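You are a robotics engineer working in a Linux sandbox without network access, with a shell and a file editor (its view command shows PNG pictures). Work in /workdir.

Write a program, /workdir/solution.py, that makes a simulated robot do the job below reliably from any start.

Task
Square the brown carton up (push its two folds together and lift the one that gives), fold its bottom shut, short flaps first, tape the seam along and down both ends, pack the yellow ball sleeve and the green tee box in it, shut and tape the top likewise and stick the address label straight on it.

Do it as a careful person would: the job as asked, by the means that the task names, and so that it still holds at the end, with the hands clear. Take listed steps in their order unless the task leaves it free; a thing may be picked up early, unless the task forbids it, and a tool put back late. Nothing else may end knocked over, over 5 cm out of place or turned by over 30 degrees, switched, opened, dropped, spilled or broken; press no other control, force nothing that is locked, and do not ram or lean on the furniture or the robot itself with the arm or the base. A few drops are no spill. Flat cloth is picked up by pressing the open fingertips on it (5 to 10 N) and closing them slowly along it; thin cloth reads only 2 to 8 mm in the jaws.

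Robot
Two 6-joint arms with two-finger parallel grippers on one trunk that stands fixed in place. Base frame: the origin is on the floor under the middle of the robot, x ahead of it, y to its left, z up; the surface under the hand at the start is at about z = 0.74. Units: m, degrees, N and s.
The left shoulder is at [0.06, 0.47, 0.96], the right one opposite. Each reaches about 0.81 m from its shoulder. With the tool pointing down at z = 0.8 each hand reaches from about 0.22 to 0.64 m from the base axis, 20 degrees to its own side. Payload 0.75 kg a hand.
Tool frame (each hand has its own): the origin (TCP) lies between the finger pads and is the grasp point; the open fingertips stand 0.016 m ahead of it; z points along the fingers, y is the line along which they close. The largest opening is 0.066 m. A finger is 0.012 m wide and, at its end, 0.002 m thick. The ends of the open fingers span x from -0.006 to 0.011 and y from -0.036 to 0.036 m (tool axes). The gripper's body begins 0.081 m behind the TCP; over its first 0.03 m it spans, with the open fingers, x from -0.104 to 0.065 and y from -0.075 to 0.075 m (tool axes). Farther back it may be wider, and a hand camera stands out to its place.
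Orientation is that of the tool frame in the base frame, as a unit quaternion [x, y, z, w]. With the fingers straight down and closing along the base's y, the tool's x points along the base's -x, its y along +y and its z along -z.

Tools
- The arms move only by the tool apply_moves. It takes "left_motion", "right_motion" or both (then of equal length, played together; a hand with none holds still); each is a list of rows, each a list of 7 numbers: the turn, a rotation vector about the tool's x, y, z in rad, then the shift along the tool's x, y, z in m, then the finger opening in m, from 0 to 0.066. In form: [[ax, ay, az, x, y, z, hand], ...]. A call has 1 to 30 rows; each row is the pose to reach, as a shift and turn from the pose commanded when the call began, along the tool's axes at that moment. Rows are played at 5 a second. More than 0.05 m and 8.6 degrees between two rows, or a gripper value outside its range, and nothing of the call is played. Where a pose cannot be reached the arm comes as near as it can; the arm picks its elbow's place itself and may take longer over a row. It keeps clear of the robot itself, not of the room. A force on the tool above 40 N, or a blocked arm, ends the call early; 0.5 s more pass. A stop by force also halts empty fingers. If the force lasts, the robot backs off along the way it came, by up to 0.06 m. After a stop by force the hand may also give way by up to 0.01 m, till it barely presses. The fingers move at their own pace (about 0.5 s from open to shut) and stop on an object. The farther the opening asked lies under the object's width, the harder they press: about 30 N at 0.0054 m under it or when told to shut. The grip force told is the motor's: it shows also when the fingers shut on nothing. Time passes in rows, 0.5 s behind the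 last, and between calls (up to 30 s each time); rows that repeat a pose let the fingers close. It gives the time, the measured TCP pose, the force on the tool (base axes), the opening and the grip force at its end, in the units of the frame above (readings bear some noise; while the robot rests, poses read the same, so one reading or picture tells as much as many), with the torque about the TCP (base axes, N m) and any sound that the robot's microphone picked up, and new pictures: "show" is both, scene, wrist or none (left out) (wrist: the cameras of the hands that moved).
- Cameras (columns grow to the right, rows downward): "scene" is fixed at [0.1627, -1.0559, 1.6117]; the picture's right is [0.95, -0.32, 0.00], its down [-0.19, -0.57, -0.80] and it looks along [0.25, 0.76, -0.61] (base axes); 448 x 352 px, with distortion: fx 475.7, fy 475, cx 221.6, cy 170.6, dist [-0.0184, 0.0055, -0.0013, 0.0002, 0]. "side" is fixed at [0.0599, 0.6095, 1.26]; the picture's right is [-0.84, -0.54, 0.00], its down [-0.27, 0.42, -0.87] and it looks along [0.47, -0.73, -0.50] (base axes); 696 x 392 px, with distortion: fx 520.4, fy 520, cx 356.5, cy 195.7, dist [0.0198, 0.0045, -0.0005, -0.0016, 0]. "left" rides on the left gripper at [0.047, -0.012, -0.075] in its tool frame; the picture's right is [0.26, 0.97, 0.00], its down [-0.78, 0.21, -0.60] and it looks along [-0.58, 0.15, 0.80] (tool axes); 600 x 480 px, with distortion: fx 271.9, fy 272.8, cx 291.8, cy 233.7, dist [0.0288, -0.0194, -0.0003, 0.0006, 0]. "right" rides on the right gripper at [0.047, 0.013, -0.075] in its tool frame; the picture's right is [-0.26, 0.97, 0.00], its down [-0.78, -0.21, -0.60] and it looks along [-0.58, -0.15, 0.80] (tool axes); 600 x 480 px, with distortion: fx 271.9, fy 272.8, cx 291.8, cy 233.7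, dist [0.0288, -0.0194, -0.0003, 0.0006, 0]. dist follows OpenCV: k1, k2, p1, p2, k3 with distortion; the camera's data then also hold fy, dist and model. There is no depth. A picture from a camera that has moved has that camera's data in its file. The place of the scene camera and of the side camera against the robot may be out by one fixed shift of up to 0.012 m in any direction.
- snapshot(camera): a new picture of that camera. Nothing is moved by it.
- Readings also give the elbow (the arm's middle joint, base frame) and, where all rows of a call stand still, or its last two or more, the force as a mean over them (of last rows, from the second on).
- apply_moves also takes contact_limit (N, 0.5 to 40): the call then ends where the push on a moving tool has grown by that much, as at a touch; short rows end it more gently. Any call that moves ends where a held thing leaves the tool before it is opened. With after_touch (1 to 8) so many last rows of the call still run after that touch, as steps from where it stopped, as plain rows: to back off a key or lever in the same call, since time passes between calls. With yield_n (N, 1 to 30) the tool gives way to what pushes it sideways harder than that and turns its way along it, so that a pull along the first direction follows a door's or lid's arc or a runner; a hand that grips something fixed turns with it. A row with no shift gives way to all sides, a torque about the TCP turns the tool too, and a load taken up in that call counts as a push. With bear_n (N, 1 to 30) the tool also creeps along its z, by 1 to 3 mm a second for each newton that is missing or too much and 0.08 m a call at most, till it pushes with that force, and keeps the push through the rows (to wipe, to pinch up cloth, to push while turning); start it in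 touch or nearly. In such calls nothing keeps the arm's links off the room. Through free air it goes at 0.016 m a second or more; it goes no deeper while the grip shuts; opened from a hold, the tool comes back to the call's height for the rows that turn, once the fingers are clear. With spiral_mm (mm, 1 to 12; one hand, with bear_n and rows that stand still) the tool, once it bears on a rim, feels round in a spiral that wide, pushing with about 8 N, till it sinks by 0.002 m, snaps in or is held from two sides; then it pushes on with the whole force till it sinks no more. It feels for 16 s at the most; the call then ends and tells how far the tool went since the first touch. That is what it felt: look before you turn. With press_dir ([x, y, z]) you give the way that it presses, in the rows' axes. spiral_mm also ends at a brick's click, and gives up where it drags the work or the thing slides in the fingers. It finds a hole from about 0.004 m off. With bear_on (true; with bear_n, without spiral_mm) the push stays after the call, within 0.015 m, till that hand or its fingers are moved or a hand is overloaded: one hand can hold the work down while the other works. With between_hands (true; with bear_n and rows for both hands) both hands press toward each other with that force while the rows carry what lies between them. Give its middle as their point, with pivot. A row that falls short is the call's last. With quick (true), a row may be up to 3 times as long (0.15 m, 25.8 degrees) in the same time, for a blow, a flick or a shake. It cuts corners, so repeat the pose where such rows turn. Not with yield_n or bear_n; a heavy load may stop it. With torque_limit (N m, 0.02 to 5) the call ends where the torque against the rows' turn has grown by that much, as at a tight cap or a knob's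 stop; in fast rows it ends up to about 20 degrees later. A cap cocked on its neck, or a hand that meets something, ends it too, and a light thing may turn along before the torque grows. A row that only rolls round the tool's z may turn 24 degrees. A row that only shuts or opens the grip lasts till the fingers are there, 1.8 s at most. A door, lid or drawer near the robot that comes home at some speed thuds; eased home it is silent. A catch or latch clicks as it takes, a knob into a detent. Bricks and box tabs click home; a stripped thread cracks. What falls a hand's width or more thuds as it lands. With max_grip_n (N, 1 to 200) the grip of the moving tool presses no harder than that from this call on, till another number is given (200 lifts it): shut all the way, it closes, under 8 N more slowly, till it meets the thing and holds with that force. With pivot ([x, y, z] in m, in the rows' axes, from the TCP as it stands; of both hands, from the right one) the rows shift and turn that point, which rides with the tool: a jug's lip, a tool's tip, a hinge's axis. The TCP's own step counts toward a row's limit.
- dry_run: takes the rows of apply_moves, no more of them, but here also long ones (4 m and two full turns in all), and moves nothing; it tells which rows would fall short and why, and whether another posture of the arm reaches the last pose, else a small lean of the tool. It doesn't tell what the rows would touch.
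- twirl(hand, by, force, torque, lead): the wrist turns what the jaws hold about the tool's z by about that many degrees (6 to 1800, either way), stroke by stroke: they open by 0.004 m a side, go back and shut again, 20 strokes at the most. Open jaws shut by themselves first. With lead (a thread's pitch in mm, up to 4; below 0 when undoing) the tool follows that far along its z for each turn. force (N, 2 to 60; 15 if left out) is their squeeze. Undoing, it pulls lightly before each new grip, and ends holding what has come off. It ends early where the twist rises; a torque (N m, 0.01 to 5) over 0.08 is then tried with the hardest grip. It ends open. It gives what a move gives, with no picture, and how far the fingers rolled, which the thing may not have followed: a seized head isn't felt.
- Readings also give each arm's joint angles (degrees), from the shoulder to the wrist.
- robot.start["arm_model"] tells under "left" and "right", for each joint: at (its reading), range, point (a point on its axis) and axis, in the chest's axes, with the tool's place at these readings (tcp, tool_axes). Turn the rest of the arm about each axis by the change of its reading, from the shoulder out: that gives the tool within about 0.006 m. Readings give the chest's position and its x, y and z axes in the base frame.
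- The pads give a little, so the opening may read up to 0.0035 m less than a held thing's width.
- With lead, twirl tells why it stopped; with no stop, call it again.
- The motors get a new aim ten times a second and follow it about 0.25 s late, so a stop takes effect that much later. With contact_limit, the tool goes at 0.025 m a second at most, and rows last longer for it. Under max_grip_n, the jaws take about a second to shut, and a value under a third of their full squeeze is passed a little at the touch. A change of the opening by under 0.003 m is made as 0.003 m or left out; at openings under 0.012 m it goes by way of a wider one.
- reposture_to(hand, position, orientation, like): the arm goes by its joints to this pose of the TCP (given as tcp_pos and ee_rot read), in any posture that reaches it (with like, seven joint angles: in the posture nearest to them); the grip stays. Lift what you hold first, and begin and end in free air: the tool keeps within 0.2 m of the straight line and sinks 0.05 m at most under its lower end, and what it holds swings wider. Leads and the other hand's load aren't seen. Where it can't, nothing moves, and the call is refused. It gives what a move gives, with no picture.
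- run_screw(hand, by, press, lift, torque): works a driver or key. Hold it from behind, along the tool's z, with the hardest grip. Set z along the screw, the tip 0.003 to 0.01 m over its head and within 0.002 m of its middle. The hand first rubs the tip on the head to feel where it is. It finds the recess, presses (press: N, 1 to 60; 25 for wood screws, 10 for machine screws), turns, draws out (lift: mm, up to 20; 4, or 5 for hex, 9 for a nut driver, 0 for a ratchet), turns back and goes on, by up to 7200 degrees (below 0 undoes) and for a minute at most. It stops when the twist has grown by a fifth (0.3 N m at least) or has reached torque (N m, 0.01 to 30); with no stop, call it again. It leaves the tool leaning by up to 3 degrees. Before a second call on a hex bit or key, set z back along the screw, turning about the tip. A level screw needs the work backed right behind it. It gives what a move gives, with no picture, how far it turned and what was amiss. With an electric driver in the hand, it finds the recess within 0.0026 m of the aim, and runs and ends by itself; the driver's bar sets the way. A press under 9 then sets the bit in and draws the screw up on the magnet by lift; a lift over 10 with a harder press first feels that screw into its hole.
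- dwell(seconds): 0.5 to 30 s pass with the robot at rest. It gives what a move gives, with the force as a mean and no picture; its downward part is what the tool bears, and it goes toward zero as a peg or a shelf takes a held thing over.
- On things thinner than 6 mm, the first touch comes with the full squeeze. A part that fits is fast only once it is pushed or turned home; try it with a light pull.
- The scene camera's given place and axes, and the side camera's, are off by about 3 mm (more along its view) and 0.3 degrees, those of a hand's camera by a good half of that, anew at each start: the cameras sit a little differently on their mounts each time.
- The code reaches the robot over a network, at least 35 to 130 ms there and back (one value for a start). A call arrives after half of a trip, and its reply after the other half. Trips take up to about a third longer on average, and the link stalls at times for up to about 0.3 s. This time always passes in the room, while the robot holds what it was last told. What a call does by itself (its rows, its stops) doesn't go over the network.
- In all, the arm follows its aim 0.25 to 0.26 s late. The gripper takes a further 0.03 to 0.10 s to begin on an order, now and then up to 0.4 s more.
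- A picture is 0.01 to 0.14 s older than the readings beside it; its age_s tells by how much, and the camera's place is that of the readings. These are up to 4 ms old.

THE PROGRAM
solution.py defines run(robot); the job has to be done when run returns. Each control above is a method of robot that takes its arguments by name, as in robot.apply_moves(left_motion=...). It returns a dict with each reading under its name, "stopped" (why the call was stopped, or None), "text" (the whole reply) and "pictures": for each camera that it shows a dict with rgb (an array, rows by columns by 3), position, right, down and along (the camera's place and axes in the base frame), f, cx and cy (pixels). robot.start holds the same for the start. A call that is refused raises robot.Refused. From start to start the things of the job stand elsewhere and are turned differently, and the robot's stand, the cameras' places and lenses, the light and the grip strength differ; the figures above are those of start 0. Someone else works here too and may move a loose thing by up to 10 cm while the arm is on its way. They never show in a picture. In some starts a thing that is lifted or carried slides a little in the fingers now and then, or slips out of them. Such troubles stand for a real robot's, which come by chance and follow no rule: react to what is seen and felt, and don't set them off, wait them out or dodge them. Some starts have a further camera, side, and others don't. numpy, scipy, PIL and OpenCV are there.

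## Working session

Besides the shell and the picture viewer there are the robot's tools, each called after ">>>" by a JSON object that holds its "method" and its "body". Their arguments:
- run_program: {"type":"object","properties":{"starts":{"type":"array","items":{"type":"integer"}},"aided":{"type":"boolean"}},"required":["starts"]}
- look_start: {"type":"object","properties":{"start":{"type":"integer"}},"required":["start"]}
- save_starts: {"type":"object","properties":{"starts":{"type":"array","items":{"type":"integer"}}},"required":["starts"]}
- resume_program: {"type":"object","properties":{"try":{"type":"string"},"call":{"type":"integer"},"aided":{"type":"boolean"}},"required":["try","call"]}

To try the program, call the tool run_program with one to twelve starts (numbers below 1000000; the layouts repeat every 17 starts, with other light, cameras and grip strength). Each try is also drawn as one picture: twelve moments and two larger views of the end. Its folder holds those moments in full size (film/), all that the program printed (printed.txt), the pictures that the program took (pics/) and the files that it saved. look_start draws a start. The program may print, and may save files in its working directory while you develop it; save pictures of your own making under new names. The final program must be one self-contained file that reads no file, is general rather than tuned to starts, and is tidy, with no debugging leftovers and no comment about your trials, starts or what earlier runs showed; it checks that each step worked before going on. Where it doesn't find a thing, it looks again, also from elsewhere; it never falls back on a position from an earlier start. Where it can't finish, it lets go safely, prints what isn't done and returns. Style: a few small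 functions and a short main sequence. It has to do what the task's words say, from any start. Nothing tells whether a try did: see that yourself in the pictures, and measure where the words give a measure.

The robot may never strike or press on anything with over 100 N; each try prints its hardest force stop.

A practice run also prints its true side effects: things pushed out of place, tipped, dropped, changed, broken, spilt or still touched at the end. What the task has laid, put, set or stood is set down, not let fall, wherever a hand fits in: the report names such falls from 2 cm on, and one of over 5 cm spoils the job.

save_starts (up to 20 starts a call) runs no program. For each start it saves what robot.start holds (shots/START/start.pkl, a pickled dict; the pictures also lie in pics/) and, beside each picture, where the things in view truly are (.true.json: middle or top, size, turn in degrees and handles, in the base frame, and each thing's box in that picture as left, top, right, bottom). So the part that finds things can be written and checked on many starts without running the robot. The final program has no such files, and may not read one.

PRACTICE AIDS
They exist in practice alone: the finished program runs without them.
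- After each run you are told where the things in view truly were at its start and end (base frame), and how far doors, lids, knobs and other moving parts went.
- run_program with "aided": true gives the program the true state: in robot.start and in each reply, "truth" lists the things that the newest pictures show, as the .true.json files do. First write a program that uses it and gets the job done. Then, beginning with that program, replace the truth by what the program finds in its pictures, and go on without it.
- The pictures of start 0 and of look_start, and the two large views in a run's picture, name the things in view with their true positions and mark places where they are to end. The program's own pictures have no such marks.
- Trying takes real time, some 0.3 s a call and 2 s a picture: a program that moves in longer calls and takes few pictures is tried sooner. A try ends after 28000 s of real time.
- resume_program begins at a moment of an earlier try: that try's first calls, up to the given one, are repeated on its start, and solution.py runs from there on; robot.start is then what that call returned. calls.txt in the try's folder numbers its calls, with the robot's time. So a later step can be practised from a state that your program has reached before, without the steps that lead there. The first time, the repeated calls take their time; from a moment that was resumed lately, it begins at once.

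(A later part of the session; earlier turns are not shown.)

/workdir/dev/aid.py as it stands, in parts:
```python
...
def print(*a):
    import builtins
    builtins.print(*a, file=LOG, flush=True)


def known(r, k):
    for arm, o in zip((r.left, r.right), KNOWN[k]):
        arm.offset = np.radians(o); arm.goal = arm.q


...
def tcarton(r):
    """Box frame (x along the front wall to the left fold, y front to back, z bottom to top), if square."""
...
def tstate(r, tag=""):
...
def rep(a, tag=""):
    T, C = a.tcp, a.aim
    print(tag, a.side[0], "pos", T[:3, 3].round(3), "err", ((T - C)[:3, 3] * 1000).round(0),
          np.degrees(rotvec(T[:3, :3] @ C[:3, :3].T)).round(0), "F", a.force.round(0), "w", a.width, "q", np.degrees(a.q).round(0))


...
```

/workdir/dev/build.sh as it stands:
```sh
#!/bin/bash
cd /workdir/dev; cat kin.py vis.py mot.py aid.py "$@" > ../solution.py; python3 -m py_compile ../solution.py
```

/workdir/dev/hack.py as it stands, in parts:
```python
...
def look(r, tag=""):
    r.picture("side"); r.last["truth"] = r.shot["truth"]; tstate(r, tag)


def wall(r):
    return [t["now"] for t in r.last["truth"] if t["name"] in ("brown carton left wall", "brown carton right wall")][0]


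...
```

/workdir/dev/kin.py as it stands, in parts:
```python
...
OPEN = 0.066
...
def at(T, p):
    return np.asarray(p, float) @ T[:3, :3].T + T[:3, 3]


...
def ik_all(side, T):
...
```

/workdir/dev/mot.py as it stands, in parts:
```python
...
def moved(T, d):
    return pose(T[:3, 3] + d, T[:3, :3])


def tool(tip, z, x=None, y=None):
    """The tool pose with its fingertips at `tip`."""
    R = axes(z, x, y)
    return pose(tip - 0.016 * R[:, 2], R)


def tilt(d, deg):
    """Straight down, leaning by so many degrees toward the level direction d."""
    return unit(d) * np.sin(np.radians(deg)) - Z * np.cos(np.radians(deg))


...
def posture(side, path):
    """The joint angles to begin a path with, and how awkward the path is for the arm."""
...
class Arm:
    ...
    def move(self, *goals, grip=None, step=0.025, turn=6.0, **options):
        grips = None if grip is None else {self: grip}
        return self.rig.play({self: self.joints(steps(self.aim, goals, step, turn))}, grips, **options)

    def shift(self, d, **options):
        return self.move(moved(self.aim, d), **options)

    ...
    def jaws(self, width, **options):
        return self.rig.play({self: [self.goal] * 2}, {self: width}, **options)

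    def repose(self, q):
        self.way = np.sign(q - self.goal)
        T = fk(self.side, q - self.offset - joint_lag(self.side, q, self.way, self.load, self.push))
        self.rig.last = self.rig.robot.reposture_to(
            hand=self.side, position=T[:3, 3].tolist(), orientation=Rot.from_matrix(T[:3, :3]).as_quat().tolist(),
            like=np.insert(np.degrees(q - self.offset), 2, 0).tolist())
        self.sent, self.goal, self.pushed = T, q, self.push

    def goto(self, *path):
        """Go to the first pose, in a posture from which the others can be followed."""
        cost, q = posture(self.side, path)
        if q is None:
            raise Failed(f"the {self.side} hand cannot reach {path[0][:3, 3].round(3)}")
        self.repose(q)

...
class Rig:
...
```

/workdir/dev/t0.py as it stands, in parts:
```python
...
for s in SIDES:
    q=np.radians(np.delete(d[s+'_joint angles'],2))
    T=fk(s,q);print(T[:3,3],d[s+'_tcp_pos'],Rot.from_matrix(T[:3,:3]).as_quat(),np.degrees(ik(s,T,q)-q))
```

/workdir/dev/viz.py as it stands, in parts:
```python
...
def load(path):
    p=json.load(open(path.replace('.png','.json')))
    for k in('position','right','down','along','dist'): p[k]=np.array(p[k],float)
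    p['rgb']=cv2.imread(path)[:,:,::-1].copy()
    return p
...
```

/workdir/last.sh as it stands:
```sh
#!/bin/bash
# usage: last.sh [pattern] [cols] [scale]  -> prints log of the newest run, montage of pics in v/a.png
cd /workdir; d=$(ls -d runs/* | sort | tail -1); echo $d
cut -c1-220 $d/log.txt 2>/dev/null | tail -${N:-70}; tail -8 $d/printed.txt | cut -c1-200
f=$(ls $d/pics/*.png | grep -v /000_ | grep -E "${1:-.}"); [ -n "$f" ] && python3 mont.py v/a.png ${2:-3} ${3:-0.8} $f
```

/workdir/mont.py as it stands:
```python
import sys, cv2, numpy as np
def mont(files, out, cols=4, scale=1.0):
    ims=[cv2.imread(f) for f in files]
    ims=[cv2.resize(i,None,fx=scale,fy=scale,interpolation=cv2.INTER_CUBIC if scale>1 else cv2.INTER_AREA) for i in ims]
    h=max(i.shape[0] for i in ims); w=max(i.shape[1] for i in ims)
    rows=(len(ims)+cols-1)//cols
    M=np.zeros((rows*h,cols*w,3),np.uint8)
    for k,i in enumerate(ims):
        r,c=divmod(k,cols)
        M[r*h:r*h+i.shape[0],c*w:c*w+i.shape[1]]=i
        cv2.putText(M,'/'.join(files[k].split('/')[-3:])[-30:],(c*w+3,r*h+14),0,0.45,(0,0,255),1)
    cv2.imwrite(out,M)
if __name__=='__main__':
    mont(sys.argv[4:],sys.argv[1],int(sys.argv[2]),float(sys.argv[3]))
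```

>>> {"method": "resume_program", "body": {"try": "runs/022_start13", "call": 104, "aided": true}}

```text
start 13: the program ran to its end; ended at 224 s after 21 calls; force stops 0; side effects: none; picture: runs/025_start13/film.png
truly, at the start (base frame, m): brown carton middle [0.48, -0.225, 0.742], turned -90.0 degrees; yellow ball sleeve middle [0.494, 0.112, 0.763], turned -171.0 degrees; brown carton inside top [0.435, -0.225, 0.818], turned -90.0 degrees; green tee box middle [0.455, -0.009, 0.755], turned 73.0 degrees; address label middle [0.601, 0.03, 0.815], turned -90.0 degrees; brown carton back bottom flap middle [0.391, -0.375, 0.751], turned to 0.0 degrees (shut 90.0, open 0.0); brown carton front bottom flap middle [0.391, -0.225, 0.742], turned to 0.0 degrees (shut 90.0, open 0.0); brown carton left bottom flap middle [0.395, -0.195, 0.748], turned to 0.0 degrees (shut 90.0, open 0.0); brown carton right bottom flap middle [0.395, -0.405, 0.744], turned to -0.0 degrees (shut 90.0, open 0.0); brown carton back wall middle [0.48, -0.375, 0.751], turned to 178.0 degrees (shut 90.0, open 0.0); brown carton left wall middle [0.48, -0.195, 0.748], turned to 2.0 degrees (shut 90.0, open 0.0); brown carton right wall middle [0.48, -0.405, 0.744], turned to 2.0 degrees (shut 90.0, open 0.0); brown carton back top flap middle [0.569, -0.375, 0.751], turned to 0.0 degrees (shut 90.0, open 0.0); brown carton left top flap middle [0.565, -0.195, 0.748], turned to 0.0 degrees (shut 90.0, open 0.0); brown carton front top flap middle [0.569, -0.225, 0.742], turned to 0.0 degrees (shut 90.0, open 0.0); brown carton right top flap middle [0.565, -0.405, 0.744], turned to -0.0 degrees (shut 90.0, open 0.0)
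truly, at the end (base frame, m): brown carton middle [0.361, -0.092, 0.866], turned -89.0 degrees; yellow ball sleeve middle [0.479, 0.276, 0.763], turned -172.0 degrees; brown carton inside top [0.438, -0.091, 0.911], turned -89.0 degrees; address label middle [0.601, 0.03, 0.815], turned -90.0 degrees; brown carton back bottom flap middle [0.513, -0.117, 0.955], turned to 0.1 degrees (shut 90.0, open 0.0); brown carton left bottom flap middle [0.437, 0.002, 0.951], turned to 0.0 degrees (shut 90.0, open 0.0); brown carton right bottom flap middle [0.438, -0.211, 0.951], turned to 0.0 degrees (shut 90.0, open 0.0); brown carton left wall middle [0.437, 0.002, 0.866], turned to 79.9 degrees (shut 90.0, open 0.0); brown carton back wall middle [0.513, -0.117, 0.866], turned to 100.1 degrees (shut 90.0, open 0.0); brown carton front bottom flap middle [0.362, -0.092, 0.955], turned to 0.6 degrees (shut 90.0, open 0.0); brown carton right wall middle [0.438, -0.211, 0.866], turned to 79.9 degrees (shut 90.0, open 0.0); brown carton left top flap middle [0.437, 0.002, 0.782], turned to 1.3 degrees (shut 90.0, open 0.0); brown carton back top flap middle [0.513, -0.117, 0.778], turned to 0.0 degrees (shut 90.0, open 0.0); brown carton right top flap middle [0.438, -0.211, 0.782], turned to 0.0 degrees (shut 90.0, open 0.0); brown carton front top flap middle [0.362, -0.092, 0.778], turned to 1.5 degrees (shut 90.0, open 0.0); label feeder middle [0.636, 0.03, 0.777], turned -90.0 degrees
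truly, parts that move: brown carton back bottom flap turns from 90 (shut) to 0 (open) degrees: 0 at the start, -1.7 to 2.2 on the way, 0.1 at the end; brown carton front bottom flap turns from 90 (shut) to 0 (open) degrees: 0 at the start, 0 to 0.6 on the way, 0.6 at the end; brown carton left bottom flap turns from 90 (shut) to 0 (open) degrees: 0 at the start, 0 to 0 on the way, 0 at the end; brown carton right bottom flap turns from 90 (shut) to 0 (open) degrees: -0 at the start, -0 to -0 on the way, 0 at the end; brown carton back wall turns from 90 (shut) to 0 (open) degrees: 178 at the start, 99.1 to 178 on the way, 100.1 at the end; brown carton left wall turns from 90 (shut) to 0 (open) degrees: 2 at the start, 2 to 80.9 on the way, 79.9 at the end; brown carton right wall turns from 90 (shut) to 0 (open) degrees: 2 at the start, 2 to 80.9 on the way, 79.9 at the end; brown carton back top flap turns from 90 (shut) to 0 (open) degrees: 0 at the start, 0 to 0 on the way, 0 at the end
```

```bash
cd /workdir && ./last.sh . 3 0.7
```

```text
runs/025_start13
 t=202 walls 80.3 80.3 | bot LRFB    0    0    1    0 | top    1    0    0    0 [0.409, -0.118, 0.742] -92.0 0
 t=205 walls 80.3 80.3 | bot LRFB    0    0    -    0 | top    1    0    0    0 [0.409, -0.118, 0.742] -92.0 0
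1 inf False
-1 0.10030461363727791 [ 93.  16. 142. -99.  71.  72.]
 r pos [ 0.293 -0.135  0.89 ] err [ 0. -0.  0.] [-0. -0.  0.] F [-1. -4.  3.] w 0.04 q [  80.   22.  136. -112.   67.   74.]
at flap t=212 walls 80.3 80.3 | bot LRFB    0    0    1    0 | top    1    0    0    0 [0.409, -0.118, 0.742] -92.0 0
 r pos [ 0.294 -0.133  0.893] err [1. 2. 3.] [-1. -1.  1.] F [-2. -3.  8.] w 0.0083 q [  80.   22.  136. -112.   67.   73.]
gripped t=213 walls 80.9 80.9 | bot LRFB    0    0    1    2 | top    1    0    0    0 [0.409, -0.118, 0.742] -92.0 0
 r pos [ 0.372 -0.126  1.056] err [-0. -0. -2.] [-0. -0. -0.] F [ 0.  1. -4.] w 0.0025 q [ 61.  -4. 113. -59.  37.  -0.]
 t=217 walls 79.9 79.9 | bot LRFB    0    0    1   -1 | top    1    0    1    0 [0.377, -0.109, 0.865] -92.0 36
[[ 0.037  0.582  0.812  0.421]
 [ 0.999 -0.007 -0.04  -0.109]
 [-0.018  0.813 -0.582  0.927]]
 r pos [ 0.514 -0.112  1.024] err [-0. -0. -0.] [-0. -0. -0.] F [-8. -5. -4.] w 0.0025 q [ 33.  42.  34.  17.  92. -55.]
 t=220 walls 79.9 79.9 | bot LRFB    0    0    1   -2 | top    1    0    1    0 [0.365, -0.092, 0.903] -90.0 88
[[-0.01   0.999  0.04   0.442]
 [ 1.     0.01  -0.01  -0.091]
 [-0.01   0.04  -0.999  0.907]]
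 r pos [ 0.514 -0.112  0.982] err [-1. -0.  2.] [ 0. -0. -0.] F [9. 5. 2.] w 0.0025 q [ 32.  40.  46.  17.  83. -58.]
 t=221 walls 80.0 80.0 | bot LRFB    0    0    1    0 | top    1    0    1    0 [0.362, -0.091, 0.867] -90.0 90
[[-0.01   1.    -0.     0.438]
 [ 1.     0.01  -0.01  -0.09 ]
 [-0.01  -0.    -1.     0.868]]
let go t=224 walls 79.9 79.9 | bot LRFB    0    0    1    0 | top    1    0    2    0 [0.361, -0.092, 0.866] -89.0 90
[[-0.01   1.    -0.     0.438]
 [ 1.     0.01  -0.    -0.091]
 [ 0.     0.    -1.     0.866]]
```

View /workdir/v/a.png

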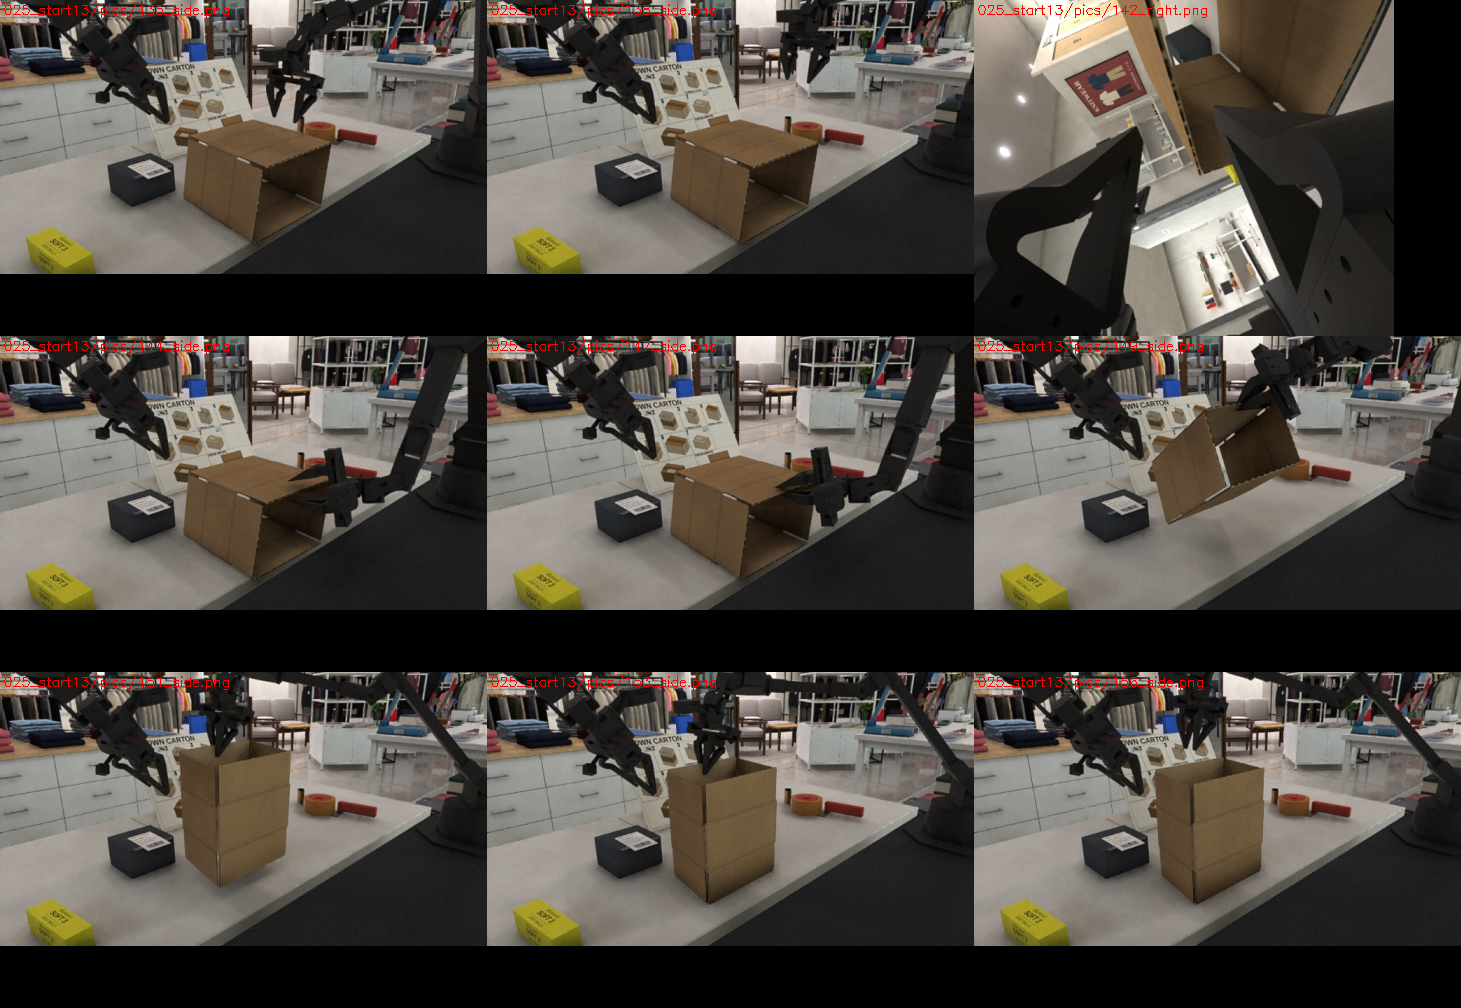

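```bash
cd /workdir
tail -3 runs/025_start13/calls.txt; cp dev/e3.py dev/standup.py; sed -i '/^def run/,$d' dev/standup.py
cat > dev/e3.py <<'E'


def run(robot):
    r = Rig(robot); known(r, 13)
    le, ri = r.arms
    look(r); B = tcarton(r); th = wall(r)
    ri.repose(ri.goal); ri.shift(0.05 * Z - 0.15 * Y)
    c = at(B, [-0.075 / np.tan(np.radians(th)), 0, 0]); L = B[:3, 0]
    print(c, L)
    def hand(s, phi, rho=0.04, off=0.004):
        p = np.radians(phi); d = -s * L
        tip = np.r_[c[:2], 0.9135] - 0.105 * d + rho * (d * np.sin(p) + Z * np.cos(p)) + off * (-d * np.cos(p) + Z * np.sin(p))
        return tool(tip, tilt(d, np.interp(phi, [0, 90, 135], [45, 35, 20])), y=K[s] * d)
    K = {}
    for arm, s in ((le, 1), (ri, -1)):
        cs = []
        for k in (1, -1):
            K[s] = k; cs.append(posture(arm.side, [hand(s, p) for p in (0, 45, 90, 135)])[0])
        print(cs); K[s] = 1 if cs[0] < cs[1] else -1
        arm.goto(moved(hand(s, 0, off=0.04), 0.05 * Z), *[hand(s, p) for p in (0, 45, 90, 135)]); arm.jaws(0)
    both = lambda *phis, **o: r.both(*[(hand(1, p, **o), hand(-1, p, **o)) for p in phis], step=0.01)
    both(0, off=0.03); both(0)
    at0 = 0
    for top in (30, 60, 90, 110, 125, 140):
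        both(*range(at0, top + 1, 5)); look(r, "push %d" % top); rep(le); rep(ri)
        at0 = max(0, top - 70)
        both(*range(top, at0 - 1, -5)); tstate(r, "back")
E
cd dev && ./build.sh hack.py e3.py
```

```text
123 222.6 s apply_moves
124 223.8 s apply_moves
125 223.8 s snapshot
```

>>> {"method": "resume_program", "body": {"try": "runs/025_start13", "call": 124, "aided": true}}

```text
start 13: the program ran to its end; ended at 278 s after 27 calls; force stops 0; side effects: mail carton front bottom is still touched; picture: runs/026_start13/film.png
truly, at the start (base frame, m): brown carton middle [0.48, -0.225, 0.742], turned -90.0 degrees; yellow ball sleeve middle [0.494, 0.112, 0.763], turned -171.0 degrees; brown carton inside top [0.435, -0.225, 0.818], turned -90.0 degrees; green tee box middle [0.455, -0.009, 0.755], turned 73.0 degrees; address label middle [0.601, 0.03, 0.815], turned -90.0 degrees; brown carton back bottom flap middle [0.391, -0.375, 0.751], turned to 0.0 degrees (shut 90.0, open 0.0); brown carton front bottom flap middle [0.391, -0.225, 0.742], turned to 0.0 degrees (shut 90.0, open 0.0); brown carton left bottom flap middle [0.395, -0.195, 0.748], turned to 0.0 degrees (shut 90.0, open 0.0); brown carton right bottom flap middle [0.395, -0.405, 0.744], turned to -0.0 degrees (shut 90.0, open 0.0); brown carton back wall middle [0.48, -0.375, 0.751], turned to 178.0 degrees (shut 90.0, open 0.0); brown carton left wall middle [0.48, -0.195, 0.748], turned to 2.0 degrees (shut 90.0, open 0.0); brown carton right wall middle [0.48, -0.405, 0.744], turned to 2.0 degrees (shut 90.0, open 0.0); brown carton back top flap middle [0.569, -0.375, 0.751], turned to 0.0 degrees (shut 90.0, open 0.0); brown carton left top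 flap middle [0.565, -0.195, 0.748], turned to 0.0 degrees (shut 90.0, open 0.0); brown carton front top flap middle [0.569, -0.225, 0.742], turned to 0.0 degrees (shut 90.0, open 0.0); brown carton right top flap middle [0.565, -0.405, 0.744], turned to -0.0 degrees (shut 90.0, open 0.0)
truly, at the end (base frame, m): brown carton middle [0.359, -0.169, 0.866], turned -2.0 degrees; yellow ball sleeve middle [0.479, 0.276, 0.763], turned -172.0 degrees; brown carton inside top [0.361, -0.092, 0.911], turned -2.0 degrees; green tee box middle [0.35, 0.292, 0.755], turned 73.0 degrees; address label middle [0.601, 0.03, 0.815], turned -90.0 degrees; brown carton back bottom flap middle [0.435, -0.037, 0.955], turned to 1.3 degrees (shut 90.0, open 0.0); brown carton front bottom flap middle [0.359, -0.168, 0.955], turned to 1.4 degrees (shut 90.0, open 0.0); brown carton back wall middle [0.435, -0.036, 0.866], turned to 118.9 degrees (shut 90.0, open 0.0); brown carton right bottom flap middle [0.503, -0.106, 0.951], turned to 1.2 degrees (shut 90.0, open 0.0); brown carton right wall middle [0.504, -0.107, 0.866], turned to 61.1 degrees (shut 90.0, open 0.0); brown carton left bottom flap middle [0.291, -0.098, 0.951], turned to 1.4 degrees (shut 90.0, open 0.0); brown carton back top flap middle [0.435, -0.037, 0.778], turned to 1.2 degrees (shut 90.0, open 0.0); brown carton left wall middle [0.29, -0.098, 0.866], turned to 61.1 degrees (shut 90.0, open 0.0); brown carton front top flap middle [0.359, -0.169, 0.778], turned to -0.5 degrees (shut 90.0, open 0.0); brown carton right top flap middle [0.504, -0.107, 0.782], turned to -0.3 degrees (shut 90.0, open 0.0); brown carton left top flap middle [0.291, -0.098, 0.782], turned to 1.2 degrees (shut 90.0, open 0.0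)
truly, parts that move: brown carton back bottom flap turns from 90 (shut) to 0 (open) degrees: 0 at the start, -1.7 to 2.2 on the way, 1.3 at the end; brown carton front bottom flap turns from 90 (shut) to 0 (open) degrees: 0 at the start, -0.4 to 1.4 on the way, 1.4 at the end; brown carton left bottom flap turns from 90 (shut) to 0 (open) degrees: 0 at the start, 0 to 4.6 on the way, 1.4 at the end; brown carton right bottom flap turns from 90 (shut) to 0 (open) degrees: -0 at the start, -0 to 4.3 on the way, 1.2 at the end; brown carton back wall turns from 90 (shut) to 0 (open) degrees: 178 at the start, 99.1 to 178 on the way, 118.9 at the end; brown carton left wall turns from 90 (shut) to 0 (open) degrees: 2 at the start, 2 to 80.9 on the way, 61.1 at the end; brown carton right wall turns from 90 (shut) to 0 (open) degrees: 2 at the start, 2 to 80.9 on the way, 61.1 at the end; brown carton back top flap turns from 90 (shut) to 0 (open) degrees: 0 at the start, -0.1 to 4.5 on the way, 1.2 at the end
```

```bash
cd /workdir && ./last.sh . 3 0.7
```

```text
runs/026_start13
 t=224 walls 79.9 79.9 | bot LRFB    0    0    1    0 | top    1    0    2    0 [0.361, -0.092, 0.866] -89.0 90
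[ 0.43813359 -0.10435887  0.8665    ] [-0.0099995  0.99995    0.       ]
[np.float64(0.39767330874725815), np.float64(0.0497852786042377)]
[np.float64(0.03664594149150786), np.float64(0.19960310514346435)]
push 30 t=238 walls 60.3 60.3 | bot LRFB    4    4    0    0 | top    1    0    1    0 [0.345, -0.099, 0.866] -63.0 90
 l pos [ 0.44  -0.003  0.963] err [3. 3. 1.] [-0. -0.  0.] F [-5.  6. -1.] w 0.0 q [42. 34. 69. 38. 53. 26.]
 r pos [ 0.442 -0.206  0.962] err [ 3. -3.  0.] [-0. -0. -0.] F [-2. -2.  2.] w 0.0 q [ 19.  14. 100.  47.  60.  -4.]
back t=240 walls 65.9 65.9 | bot LRFB    2    2    0    0 | top    1    0    1    0 [0.344, -0.106, 0.866] -65.0 90
push 60 t=243 walls 43.4 43.4 | bot LRFB    3    3    0    0 | top    1    0    1    0 [0.345, -0.091, 0.866] -52.0 90
 l pos [ 0.443 -0.019  0.95 ] err [5. 3. 1.] [-0.  0.  0.] F [-6.  6.  0.] w 0.0 q [44. 38. 62. 32. 55. 32.]
 r pos [ 0.443 -0.19   0.951] err [ 4. -3.  2.] [ 0. -0. -1.] F [-3. -3. -0.] w 0.0 q [22. 16. 99. 43. 57.  1.]
back t=246 walls 65.7 65.7 | bot LRFB    2    2    0    0 | top    1    0    1    0 [0.343, -0.122, 0.866] -53.0 90
push 90 t=251 walls 38.4 38.4 | bot LRFB    1    2    0    0 | top    1    0    0    0 [0.347, -0.093, 0.866] -46.0 90
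 l pos [ 0.442 -0.028  0.933] err [4. 2. 3.] [ 0. -0.  0.] F [-5.  6.  0.] w 0.0 q [45. 42. 58. 28. 57. 36.]
 r pos [ 0.442 -0.182  0.931] err [ 3. -4.  1.] [ 0. -0. -1.] F [-4. -3.  1.] w 0.0 q [24. 18. 98. 40. 55.  3.]
back t=254 walls 55.4 55.4 | bot LRFB    1    2    0    0 | top    1    0    0    0 [0.349, -0.11, 0.867] -45.0 90
push 110 t=259 walls 38.3 38.4 | bot LRFB    1    2    0    0 | top    1    0   -1    1 [0.351, -0.098, 0.866] -41.0 90
 l pos [ 0.443 -0.029  0.928] err [ 6.  2. 10.] [-1. -1.  1.] F [-7.  8.  5.] w 0.0 q [47. 45. 51. 21. 63. 42.]
 r pos [ 0.443 -0.178  0.926] err [4. 0. 9.] [ 1. -1. -1.] F [-6. -4.  8.] w 0.0 q [27. 19. 95. 32. 55. 11.]
back t=262 walls 61.5 61.5 | bot LRFB    1    1    0    0 | top    1    0    0    0 [0.348, -0.138, 0.866] -26.0 90
push 125 t=267 walls 52.9 52.9 | bot LRFB    1    1    0    2 | top    1    0   -2    3 [0.343, -0.143, 0.866] -13.0 90
 l pos [ 0.442 -0.03   0.928] err [ 5. -2. 19.] [-2. -1.  1.] F [-6.  7. 10.] w 0.0 q [48. 47. 45. 17. 68. 45.]
 r pos [ 0.444 -0.175  0.931] err [ 5.  6. 23.] [ 2. -2. -1.] F [-6. -5. 20.] w 0.0 q [29. 19. 93. 26. 56. 16.]
back t=270 walls 62.1 62.1 | bot LRFB    1    1    0    2 | top    1    0    0    1 [0.348, -0.156, 0.866] -12.0 90
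push 140 t=275 walls 56.9 56.9 | bot LRFB    1    1    1    2 | top    1    0   -4    4 [0.354, -0.16, 0.866] -3.0 90
 l pos [ 0.439 -0.024  0.917] err [ 1. -1. 17.] [-1. -1.  0.] F [ 1. -2.  1.] w 0.0 q [48. 49. 44. 14. 71. 46.]
 r pos [ 0.444 -0.172  0.931] err [ 5. 14. 30.] [ 3. -2. -1.] F [-2.  1. 32.] w 0.0 q [30. 19. 92. 23. 56. 19.]
back t=278 walls 61.1 61.1 | bot LRFB    1    1    1    1 | top    1    0    0    1 [0.358, -0.169, 0.866] -2.0 90
```

View /workdir/v/a.png

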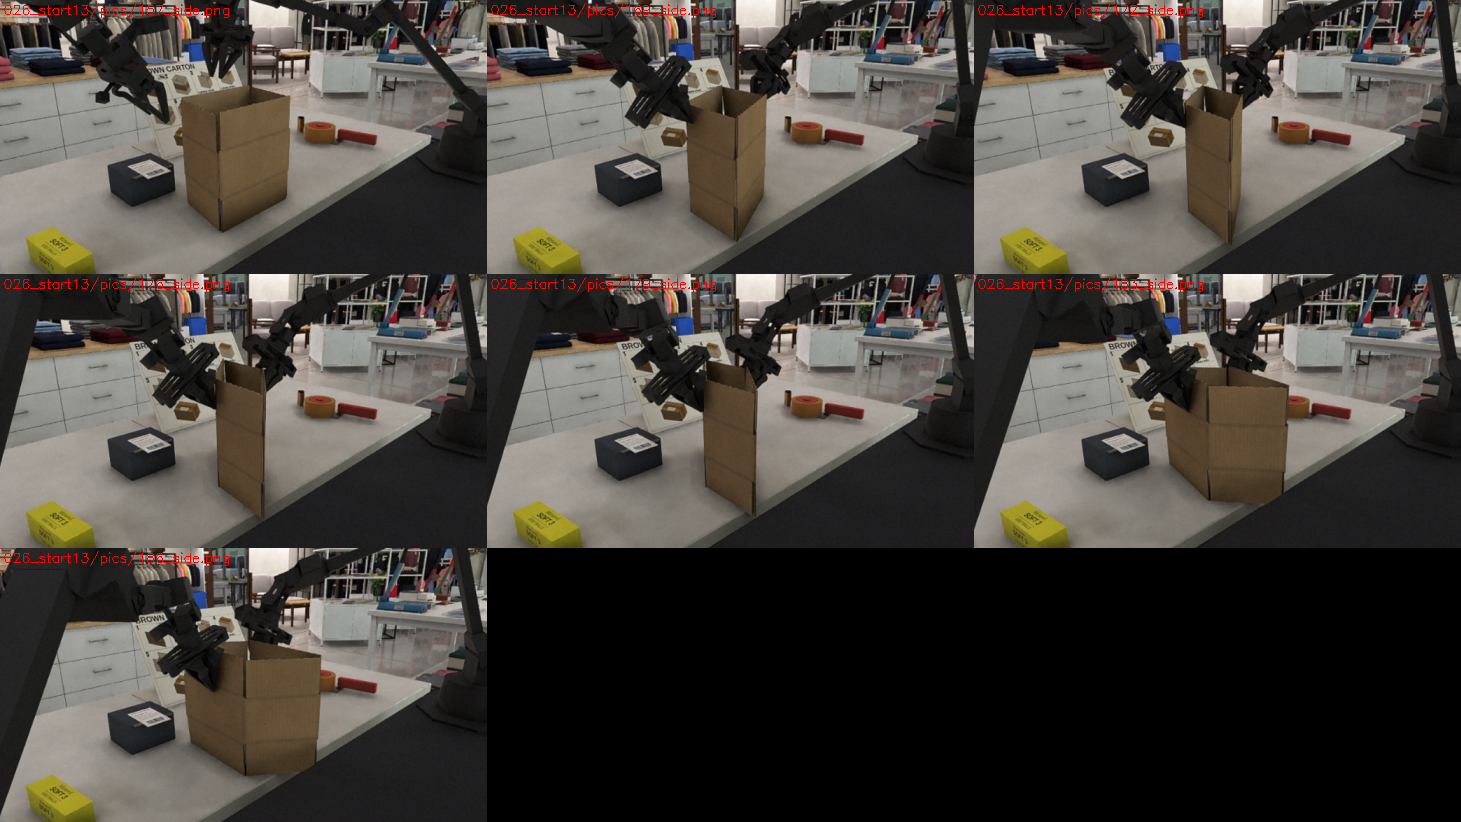

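```bash
cd /workdir
cat > dev/e3.py <<'E'


def best_goto(arm, make):
    """make(k) gives a path for k = +-1; go to the start of the easier one."""
    cs = [posture(arm.side, make(k))[0] for k in (1, -1)]
    k = 1 if cs[0] <= cs[1] else -1
    arm.goto(*make(k))
    return k


def run(robot):
    r = Rig(robot); known(r, 13)
    le, ri = r.arms
    look(r); B = tcarton(r); th = wall(r)
    ri.repose(ri.goal); ri.shift(0.05 * Z - 0.15 * Y)
    c = at(B, [-0.075 / np.tan(np.radians(th)), 0, 0]); L = B[:3, 0]; W = B[:3, 1]
    c[2] = 0.9135
    E = -L * np.cos(np.radians(th)) + W * np.sin(np.radians(th)); N = np.cross(Z, E); N *= np.sign(N @ L)
    hold = lambda k, h=0.0: tool(c + 0.1065 * L + (0.045 + h) * Z, tilt(E, 0), y=k * N)
    k = best_goto(le, lambda k: [hold(k, 0.07), hold(k)]); le.jaws(0.03); le.move(hold(k)); le.jaws(0); rep(le); look(r, "held")
    def hand(k, phi, rho=0.06, off=0.004):
        p = np.radians(phi); d = N
        rho = np.interp(phi, [90, 135], [rho, 0.04])
        tip = c - 0.105 * L + rho * (d * np.sin(p) + Z * np.cos(p)) + off * (-d * np.cos(p) + Z * np.sin(p))
        return tool(tip, tilt(d, np.interp(phi, [0, 90, 135], [45, 35, 20])), x=k * d)
    k = best_goto(ri, lambda k: [moved(hand(k, 0, off=0.04), 0.05 * Z)] + [hand(k, p) for p in (0, 45, 90, 135)]); ri.jaws(OPEN)
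    ri.move(hand(k, 0, off=0.03)); ri.move(hand(k, 0), step=0.005); rep(ri)
    at0 = 0
    for top in (10, 20, 40, 60, 90, 110):
        ri.move(*[hand(k, p) for p in range(at0, top + 1, 5)], step=0.005); look(r, "push %d" % top); rep(le); rep(ri)
        at0 = max(0, top - 70)
        ri.move(*[hand(k, p) for p in range(top, at0 - 1, -5)], step=0.01); tstate(r, "back")
E
cd dev && ./build.sh hack.py e3.py
```

```text
(no output)
```

>>> {"method": "resume_program", "body": {"try": "runs/025_start13", "call": 124, "aided": true}}

```text
start 13: the program crashed; ended at 227 s after 3 calls; force stops 0; side effects: none; picture: runs/027_start13/film.png
truly, at the start (base frame, m): brown carton middle [0.48, -0.225, 0.742], turned -90.0 degrees; yellow ball sleeve middle [0.494, 0.112, 0.763], turned -171.0 degrees; brown carton inside top [0.435, -0.225, 0.818], turned -90.0 degrees; green tee box middle [0.455, -0.009, 0.755], turned 73.0 degrees; address label middle [0.601, 0.03, 0.815], turned -90.0 degrees; brown carton back bottom flap middle [0.391, -0.375, 0.751], turned to 0.0 degrees (shut 90.0, open 0.0); brown carton front bottom flap middle [0.391, -0.225, 0.742], turned to 0.0 degrees (shut 90.0, open 0.0); brown carton left bottom flap middle [0.395, -0.195, 0.748], turned to 0.0 degrees (shut 90.0, open 0.0); brown carton right bottom flap middle [0.395, -0.405, 0.744], turned to -0.0 degrees (shut 90.0, open 0.0); brown carton back wall middle [0.48, -0.375, 0.751], turned to 178.0 degrees (shut 90.0, open 0.0); brown carton left wall middle [0.48, -0.195, 0.748], turned to 2.0 degrees (shut 90.0, open 0.0); brown carton right wall middle [0.48, -0.405, 0.744], turned to 2.0 degrees (shut 90.0, open 0.0); brown carton back top flap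 middle [0.569, -0.375, 0.751], turned to 0.0 degrees (shut 90.0, open 0.0); brown carton left top flap middle [0.565, -0.195, 0.748], turned to 0.0 degrees (shut 90.0, open 0.0); brown carton front top flap middle [0.569, -0.225, 0.742], turned to 0.0 degrees (shut 90.0, open 0.0); brown carton right top flap middle [0.565, -0.405, 0.744], turned to -0.0 degrees (shut 90.0, open 0.0)
truly, at the end (base frame, m): brown carton middle [0.361, -0.092, 0.866], turned -89.0 degrees; yellow ball sleeve middle [0.479, 0.276, 0.763], turned -172.0 degrees; brown carton inside top [0.438, -0.091, 0.911], turned -89.0 degrees; address label middle [0.601, 0.03, 0.815], turned -90.0 degrees; brown carton left bottom flap middle [0.437, 0.002, 0.951], turned to 0.0 degrees (shut 90.0, open 0.0); brown carton left wall middle [0.437, 0.002, 0.866], turned to 79.9 degrees (shut 90.0, open 0.0); brown carton right bottom flap middle [0.438, -0.211, 0.951], turned to 0.0 degrees (shut 90.0, open 0.0); brown carton back bottom flap middle [0.513, -0.117, 0.955], turned to 0.1 degrees (shut 90.0, open 0.0); brown carton front bottom flap middle [0.362, -0.092, 0.955], turned to 0.6 degrees (shut 90.0, open 0.0); brown carton left top flap middle [0.437, 0.002, 0.782], turned to 1.3 degrees (shut 90.0, open 0.0); brown carton right wall middle [0.438, -0.211, 0.866], turned to 79.9 degrees (shut 90.0, open 0.0); brown carton back wall middle [0.513, -0.117, 0.866], turned to 100.1 degrees (shut 90.0, open 0.0); brown carton front top flap middle [0.362, -0.092, 0.778], turned to 1.5 degrees (shut 90.0, open 0.0); label feeder middle [0.636, 0.03, 0.777], turned -90.0 degrees; brown carton back top flap middle [0.513, -0.117, 0.778], turned to 0.0 degrees (shut 90.0, open 0.0); brown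 carton right top flap middle [0.438, -0.211, 0.782], turned to 0.0 degrees (shut 90.0, open 0.0)
truly, parts that move: brown carton back bottom flap turns from 90 (shut) to 0 (open) degrees: 0 at the start, 0 to 0.1 on the way, 0.1 at the end; brown carton front bottom flap turns from 90 (shut) to 0 (open) degrees: 0 at the start, 0 to 0.6 on the way, 0.6 at the end; brown carton left bottom flap turns from 90 (shut) to 0 (open) degrees: 0 at the start, 0 to 0 on the way, 0 at the end; brown carton right bottom flap turns from 90 (shut) to 0 (open) degrees: -0 at the start, -0 to -0 on the way, 0 at the end; brown carton back wall turns from 90 (shut) to 0 (open) degrees: 178 at the start, 100.1 to 178 on the way, 100.1 at the end; brown carton left wall turns from 90 (shut) to 0 (open) degrees: 2 at the start, 2 to 79.9 on the way, 79.9 at the end; brown carton right wall turns from 90 (shut) to 0 (open) degrees: 2 at the start, 2 to 79.9 on the way, 79.9 at the end; brown carton back top flap turns from 90 (shut) to 0 (open) degrees: 0 at the start, 0 to 0 on the way, 0 at the end
Traceback (most recent call last):
  File "solution.py", line 659, in run
    k = best_goto(le, lambda k: [hold(k, 0.07), hold(k)]); le.jaws(0.03); le.move(hold(k)); le.jaws(0); rep(le); look(r, "held")
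  File "solution.py", line 646, in best_goto
    arm.goto(*make(k))
    ~~~~~~~~^^^^^^^^^^
  File "solution.py", line 394, in goto
    raise Failed(f"the {self.side} hand cannot reach {path[0][:3, 3].round(3)}")
<run_path>.Failed: the left hand cannot reach [0.437 0.002 1.044]
```

```bash
cd /workdir && ./last.sh . 3 0.7
```

```text
runs/027_start13
 t=224 walls 79.9 79.9 | bot LRFB    0    0    1    0 | top    1    0    2    0 [0.361, -0.092, 0.866] -89.0 90
  File "solution.py", line 659, in run
    k = best_goto(le, lambda k: [hold(k, 0.07), hold(k)]); le.jaws(0.03); le.move(hold(k)); le.jaws(0); rep(le); look(r, "held")
  File "solution.py", line 646, in best_goto
    arm.goto(*make(k))
    ~~~~~~~~^^^^^^^^^^
  File "solution.py", line 394, in goto
    raise Failed(f"the {self.side} hand cannot reach {path[0][:3, 3].round(3)}")
<run_path>.Failed: the left hand cannot reach [0.437 0.002 1.044]
```

View /workdir/v/a.png

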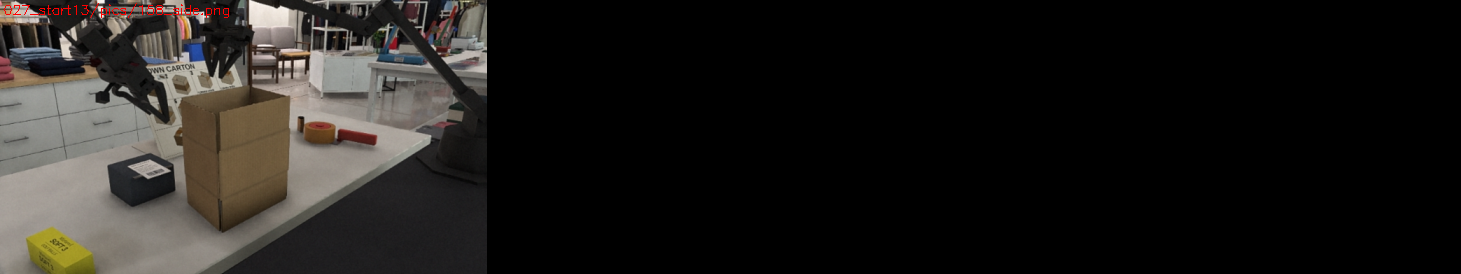

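```bash
cd /workdir && cat >> dev/aid.py <<'E'


_init = Rig.__init__


def _saved(self, robot):
    import pickle
    if not getattr(robot, "mock", False):
        pickle.dump(robot.start, open("start.pkl", "wb"))
    _init(self, robot)


Rig.__init__ = _saved
E
cat > dev/mock.py <<'E'
"""Kinematics-only stand-in: python3 mock.py <start.pkl>; runs ../solution.py to catch errors."""
import sys, pickle, copy, os, numpy as np
from scipy.spatial.transform import Rotation as Rot
src = open('/workdir/solution.py').read()
st = pickle.load(open(sys.argv[1], 'rb'))
os.makedirs('/tmp/mock', exist_ok=True); os.chdir('/tmp/mock')
G = {}; exec(compile(src, 'solution.py', 'exec'), G)
class R:
    mock = True
    class Refused(Exception): pass
    def __init__(s): s.start = st; s.s = dict(st); s.s['stopped'] = None; s.s['text'] = ''; s.n = 0
    def T(s, h): return G['pose'](s.s[h + '_tcp_pos'], Rot.from_quat(s.s[h + '_ee_rot']).as_matrix())
    def put(s, h, T, near):
        q = G['ik'](h, T, np.radians(np.delete(near, 2)))
        if q is None: print('MOCK: unreachable', h, T[:3, 3]); return
        s.s[h + '_tcp_pos'] = T[:3, 3].tolist(); s.s[h + '_ee_rot'] = Rot.from_matrix(T[:3, :3]).as_quat().tolist(); s.s[h + '_joint angles'] = np.insert(np.degrees(q), 2, 0).tolist()
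    def out(s, dt): s.s['time'] += dt; s.n += 1; return dict(s.s)
    def apply_moves(s, **k):
        for h in ('left', 'right'):
            if h + '_motion' in k:
                T0 = s.T(h); n = len(k[h + '_motion'])
                for w in k[h + '_motion']:
                    s.put(h, T0 @ G['pose'](w[3:6], Rot.from_rotvec(w[:3]).as_matrix()), s.s[h + '_joint angles']); s.s[h + '_width'] = max(w[6], 0.003)
        return s.out(0.5 + n / 5)
    def reposture_to(s, hand, position, orientation, like): s.put(hand, G['pose'](position, Rot.from_quat(orientation).as_matrix()), like); return s.out(2)
    def snapshot(s, camera): return dict(pictures={camera: st['pictures'].get(camera) or next(iter(st['pictures'].values()), None)}, truth=st.get('truth'))
    def dwell(s, seconds): return s.out(seconds)
r = R()
try: G['run'](r); print('MOCK ok', r.n, 'calls', round(r.s['time'] - st['time']), 's')
except Exception:
    import traceback; print(''.join(traceback.format_exc().splitlines(True)[-9:])); print(''.join(open('log.txt').readlines()[-4:]))
E
sed -i 's/tool(c + 0.1065 \* L + (0.045 + h) \* Z, tilt(E, 0), y=k \* N)/tool(c + 0.1065 * L + 0.045 * Z - h * tilt(E, 35), tilt(E, 35), y=k * N)/; s/hold(k, 0.07)/hold(k, 0.06)/' dev/e3.py; cd dev && ./build.sh hack.py e3.py; python3 - <<'E'
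exec(open('kin.py').read()); exec(open('mot.py').read().split('class Arm')[0])
for t in (20,30,40,50):
  for h in (0,.06):
    T=tool(np.array([.437,.002,.9585])-h*tilt(X,t),tilt(X,t),y=Y); print(t,h,[np.degrees(q).round() for q in ik_all('left',T)])
E
```

```text
20 0 [array([ 57.,  47.,  35., -17.,  87.,  56.]), array([  57.,   47.,   35.,  163.,  -87., -124.])]
20 0.06 [array([ 59.,  50.,  19., -17., 100.,  54.]), array([  59.,   50.,   19.,  163., -100., -126.])]
30 0 [array([ 60.,  40.,  50., -27.,  75.,  64.]), array([  60.,   40.,   50.,  153.,  -75., -116.])]
30 0.06 [array([ 63.,  37.,  47., -27.,  82.,  63.]), array([  63.,   37.,   47.,  153.,  -82., -117.])]
40 0 [array([ 63.,  37.,  61., -39.,  67.,  74.]), array([  63.,   37.,   61.,  141.,  -67., -106.])]
40 0.06 [array([ 67.,  32.,  61., -38.,  73.,  74.]), array([  67.,   32.,   61.,  142.,  -73., -106.])]
50 0 [array([ 66.,  35.,  69., -52.,  63.,  85.]), array([ 66.,  35.,  69., 128., -63., -95.])]
50 0.06 [array([ 71.,  30.,  70., -51.,  68.,  86.]), array([ 71.,  30.,  70., 129., -68., -94.])]
```

>>> {"method": "resume_program", "body": {"try": "runs/025_start13", "call": 124, "aided": true}}

```text
start 13: the program ran to its end; ended at 285 s after 32 calls; force stops 0; side effects: none; picture: runs/028_start13/film.png
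truly, at the start (base frame, m): brown carton middle [0.48, -0.225, 0.742], turned -90.0 degrees; yellow ball sleeve middle [0.494, 0.112, 0.763], turned -171.0 degrees; brown carton inside top [0.435, -0.225, 0.818], turned -90.0 degrees; green tee box middle [0.455, -0.009, 0.755], turned 73.0 degrees; address label middle [0.601, 0.03, 0.815], turned -90.0 degrees; brown carton back bottom flap middle [0.391, -0.375, 0.751], turned to 0.0 degrees (shut 90.0, open 0.0); brown carton front bottom flap middle [0.391, -0.225, 0.742], turned to 0.0 degrees (shut 90.0, open 0.0); brown carton left bottom flap middle [0.395, -0.195, 0.748], turned to 0.0 degrees (shut 90.0, open 0.0); brown carton right bottom flap middle [0.395, -0.405, 0.744], turned to -0.0 degrees (shut 90.0, open 0.0); brown carton back wall middle [0.48, -0.375, 0.751], turned to 178.0 degrees (shut 90.0, open 0.0); brown carton left wall middle [0.48, -0.195, 0.748], turned to 2.0 degrees (shut 90.0, open 0.0); brown carton right wall middle [0.48, -0.405, 0.744], turned to 2.0 degrees (shut 90.0, open 0.0); brown carton back top flap middle [0.569, -0.375, 0.751], turned to 0.0 degrees (shut 90.0, open 0.0); brown carton left top flap middle [0.565, -0.195, 0.748], turned to 0.0 degrees (shut 90.0, open 0.0); brown carton front top flap middle [0.569, -0.225, 0.742], turned to 0.0 degrees (shut 90.0, open 0.0); brown carton right top flap middle [0.565, -0.405, 0.744], turned to -0.0 degrees (shut 90.0, open 0.0)
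truly, at the end (base frame, m): brown carton middle [0.385, -0.028, 0.866], turned -95.0 degrees; yellow ball sleeve middle [0.479, 0.276, 0.763], turned -172.0 degrees; brown carton inside top [0.462, -0.034, 0.911], turned -95.0 degrees; green tee box middle [0.35, 0.292, 0.755], turned 73.0 degrees; address label middle [0.601, 0.03, 0.815], turned -90.0 degrees; brown carton right bottom flap middle [0.452, -0.147, 0.951], turned to 1.4 degrees (shut 90.0, open 0.0); brown carton front bottom flap middle [0.384, -0.028, 0.955], turned to -1.5 degrees (shut 90.0, open 0.0); brown carton left bottom flap middle [0.467, 0.049, 0.947], turned to 26.2 degrees (shut 90.0, open 0.0); brown carton right wall middle [0.452, -0.147, 0.866], turned to 84.6 degrees (shut 90.0, open 0.0); brown carton back bottom flap middle [0.537, -0.054, 0.955], turned to 0.1 degrees (shut 90.0, open 0.0); brown carton left wall middle [0.47, 0.065, 0.866], turned to 84.6 degrees (shut 90.0, open 0.0); brown carton back wall middle [0.537, -0.054, 0.866], turned to 95.4 degrees (shut 90.0, open 0.0); brown carton right top flap middle [0.452, -0.147, 0.782], turned to 0.0 degrees (shut 90.0, open 0.0); brown carton front top flap middle [0.385, -0.028, 0.778], turned to -0.6 degrees (shut 90.0, open 0.0); brown carton left top flap middle [0.47, 0.065, 0.782], turned to 1.2 degrees (shut 90.0, open 0.0); brown carton back top flap middle [0.536, -0.054, 0.778], turned to 1.4 degrees (shut 90.0, open 0.0)
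truly, parts that move: brown carton back bottom flap turns from 90 (shut) to 0 (open) degrees: 0 at the start, 0 to 0.1 on the way, 0.1 at the end; brown carton front bottom flap turns from 90 (shut) to 0 (open) degrees: 0 at the start, -4.3 to 0.6 on the way, -1.5 at the end; brown carton left bottom flap turns from 90 (shut) to 0 (open) degrees: 0 at the start, 0 to 48.8 on the way, 26.2 at the end; brown carton right bottom flap turns from 90 (shut) to 0 (open) degrees: -0 at the start, -0 to 2.2 on the way, 1.4 at the end; brown carton back wall turns from 90 (shut) to 0 (open) degrees: 178 at the start, 95.4 to 178 on the way, 95.4 at the end; brown carton left wall turns from 90 (shut) to 0 (open) degrees: 2 at the start, 2 to 84.6 on the way, 84.6 at the end; brown carton right wall turns from 90 (shut) to 0 (open) degrees: 2 at the start, 2 to 84.6 on the way, 84.6 at the end; brown carton back top flap turns from 90 (shut) to 0 (open) degrees: 0 at the start, 0 to 13.6 on the way, 1.4 at the end
```

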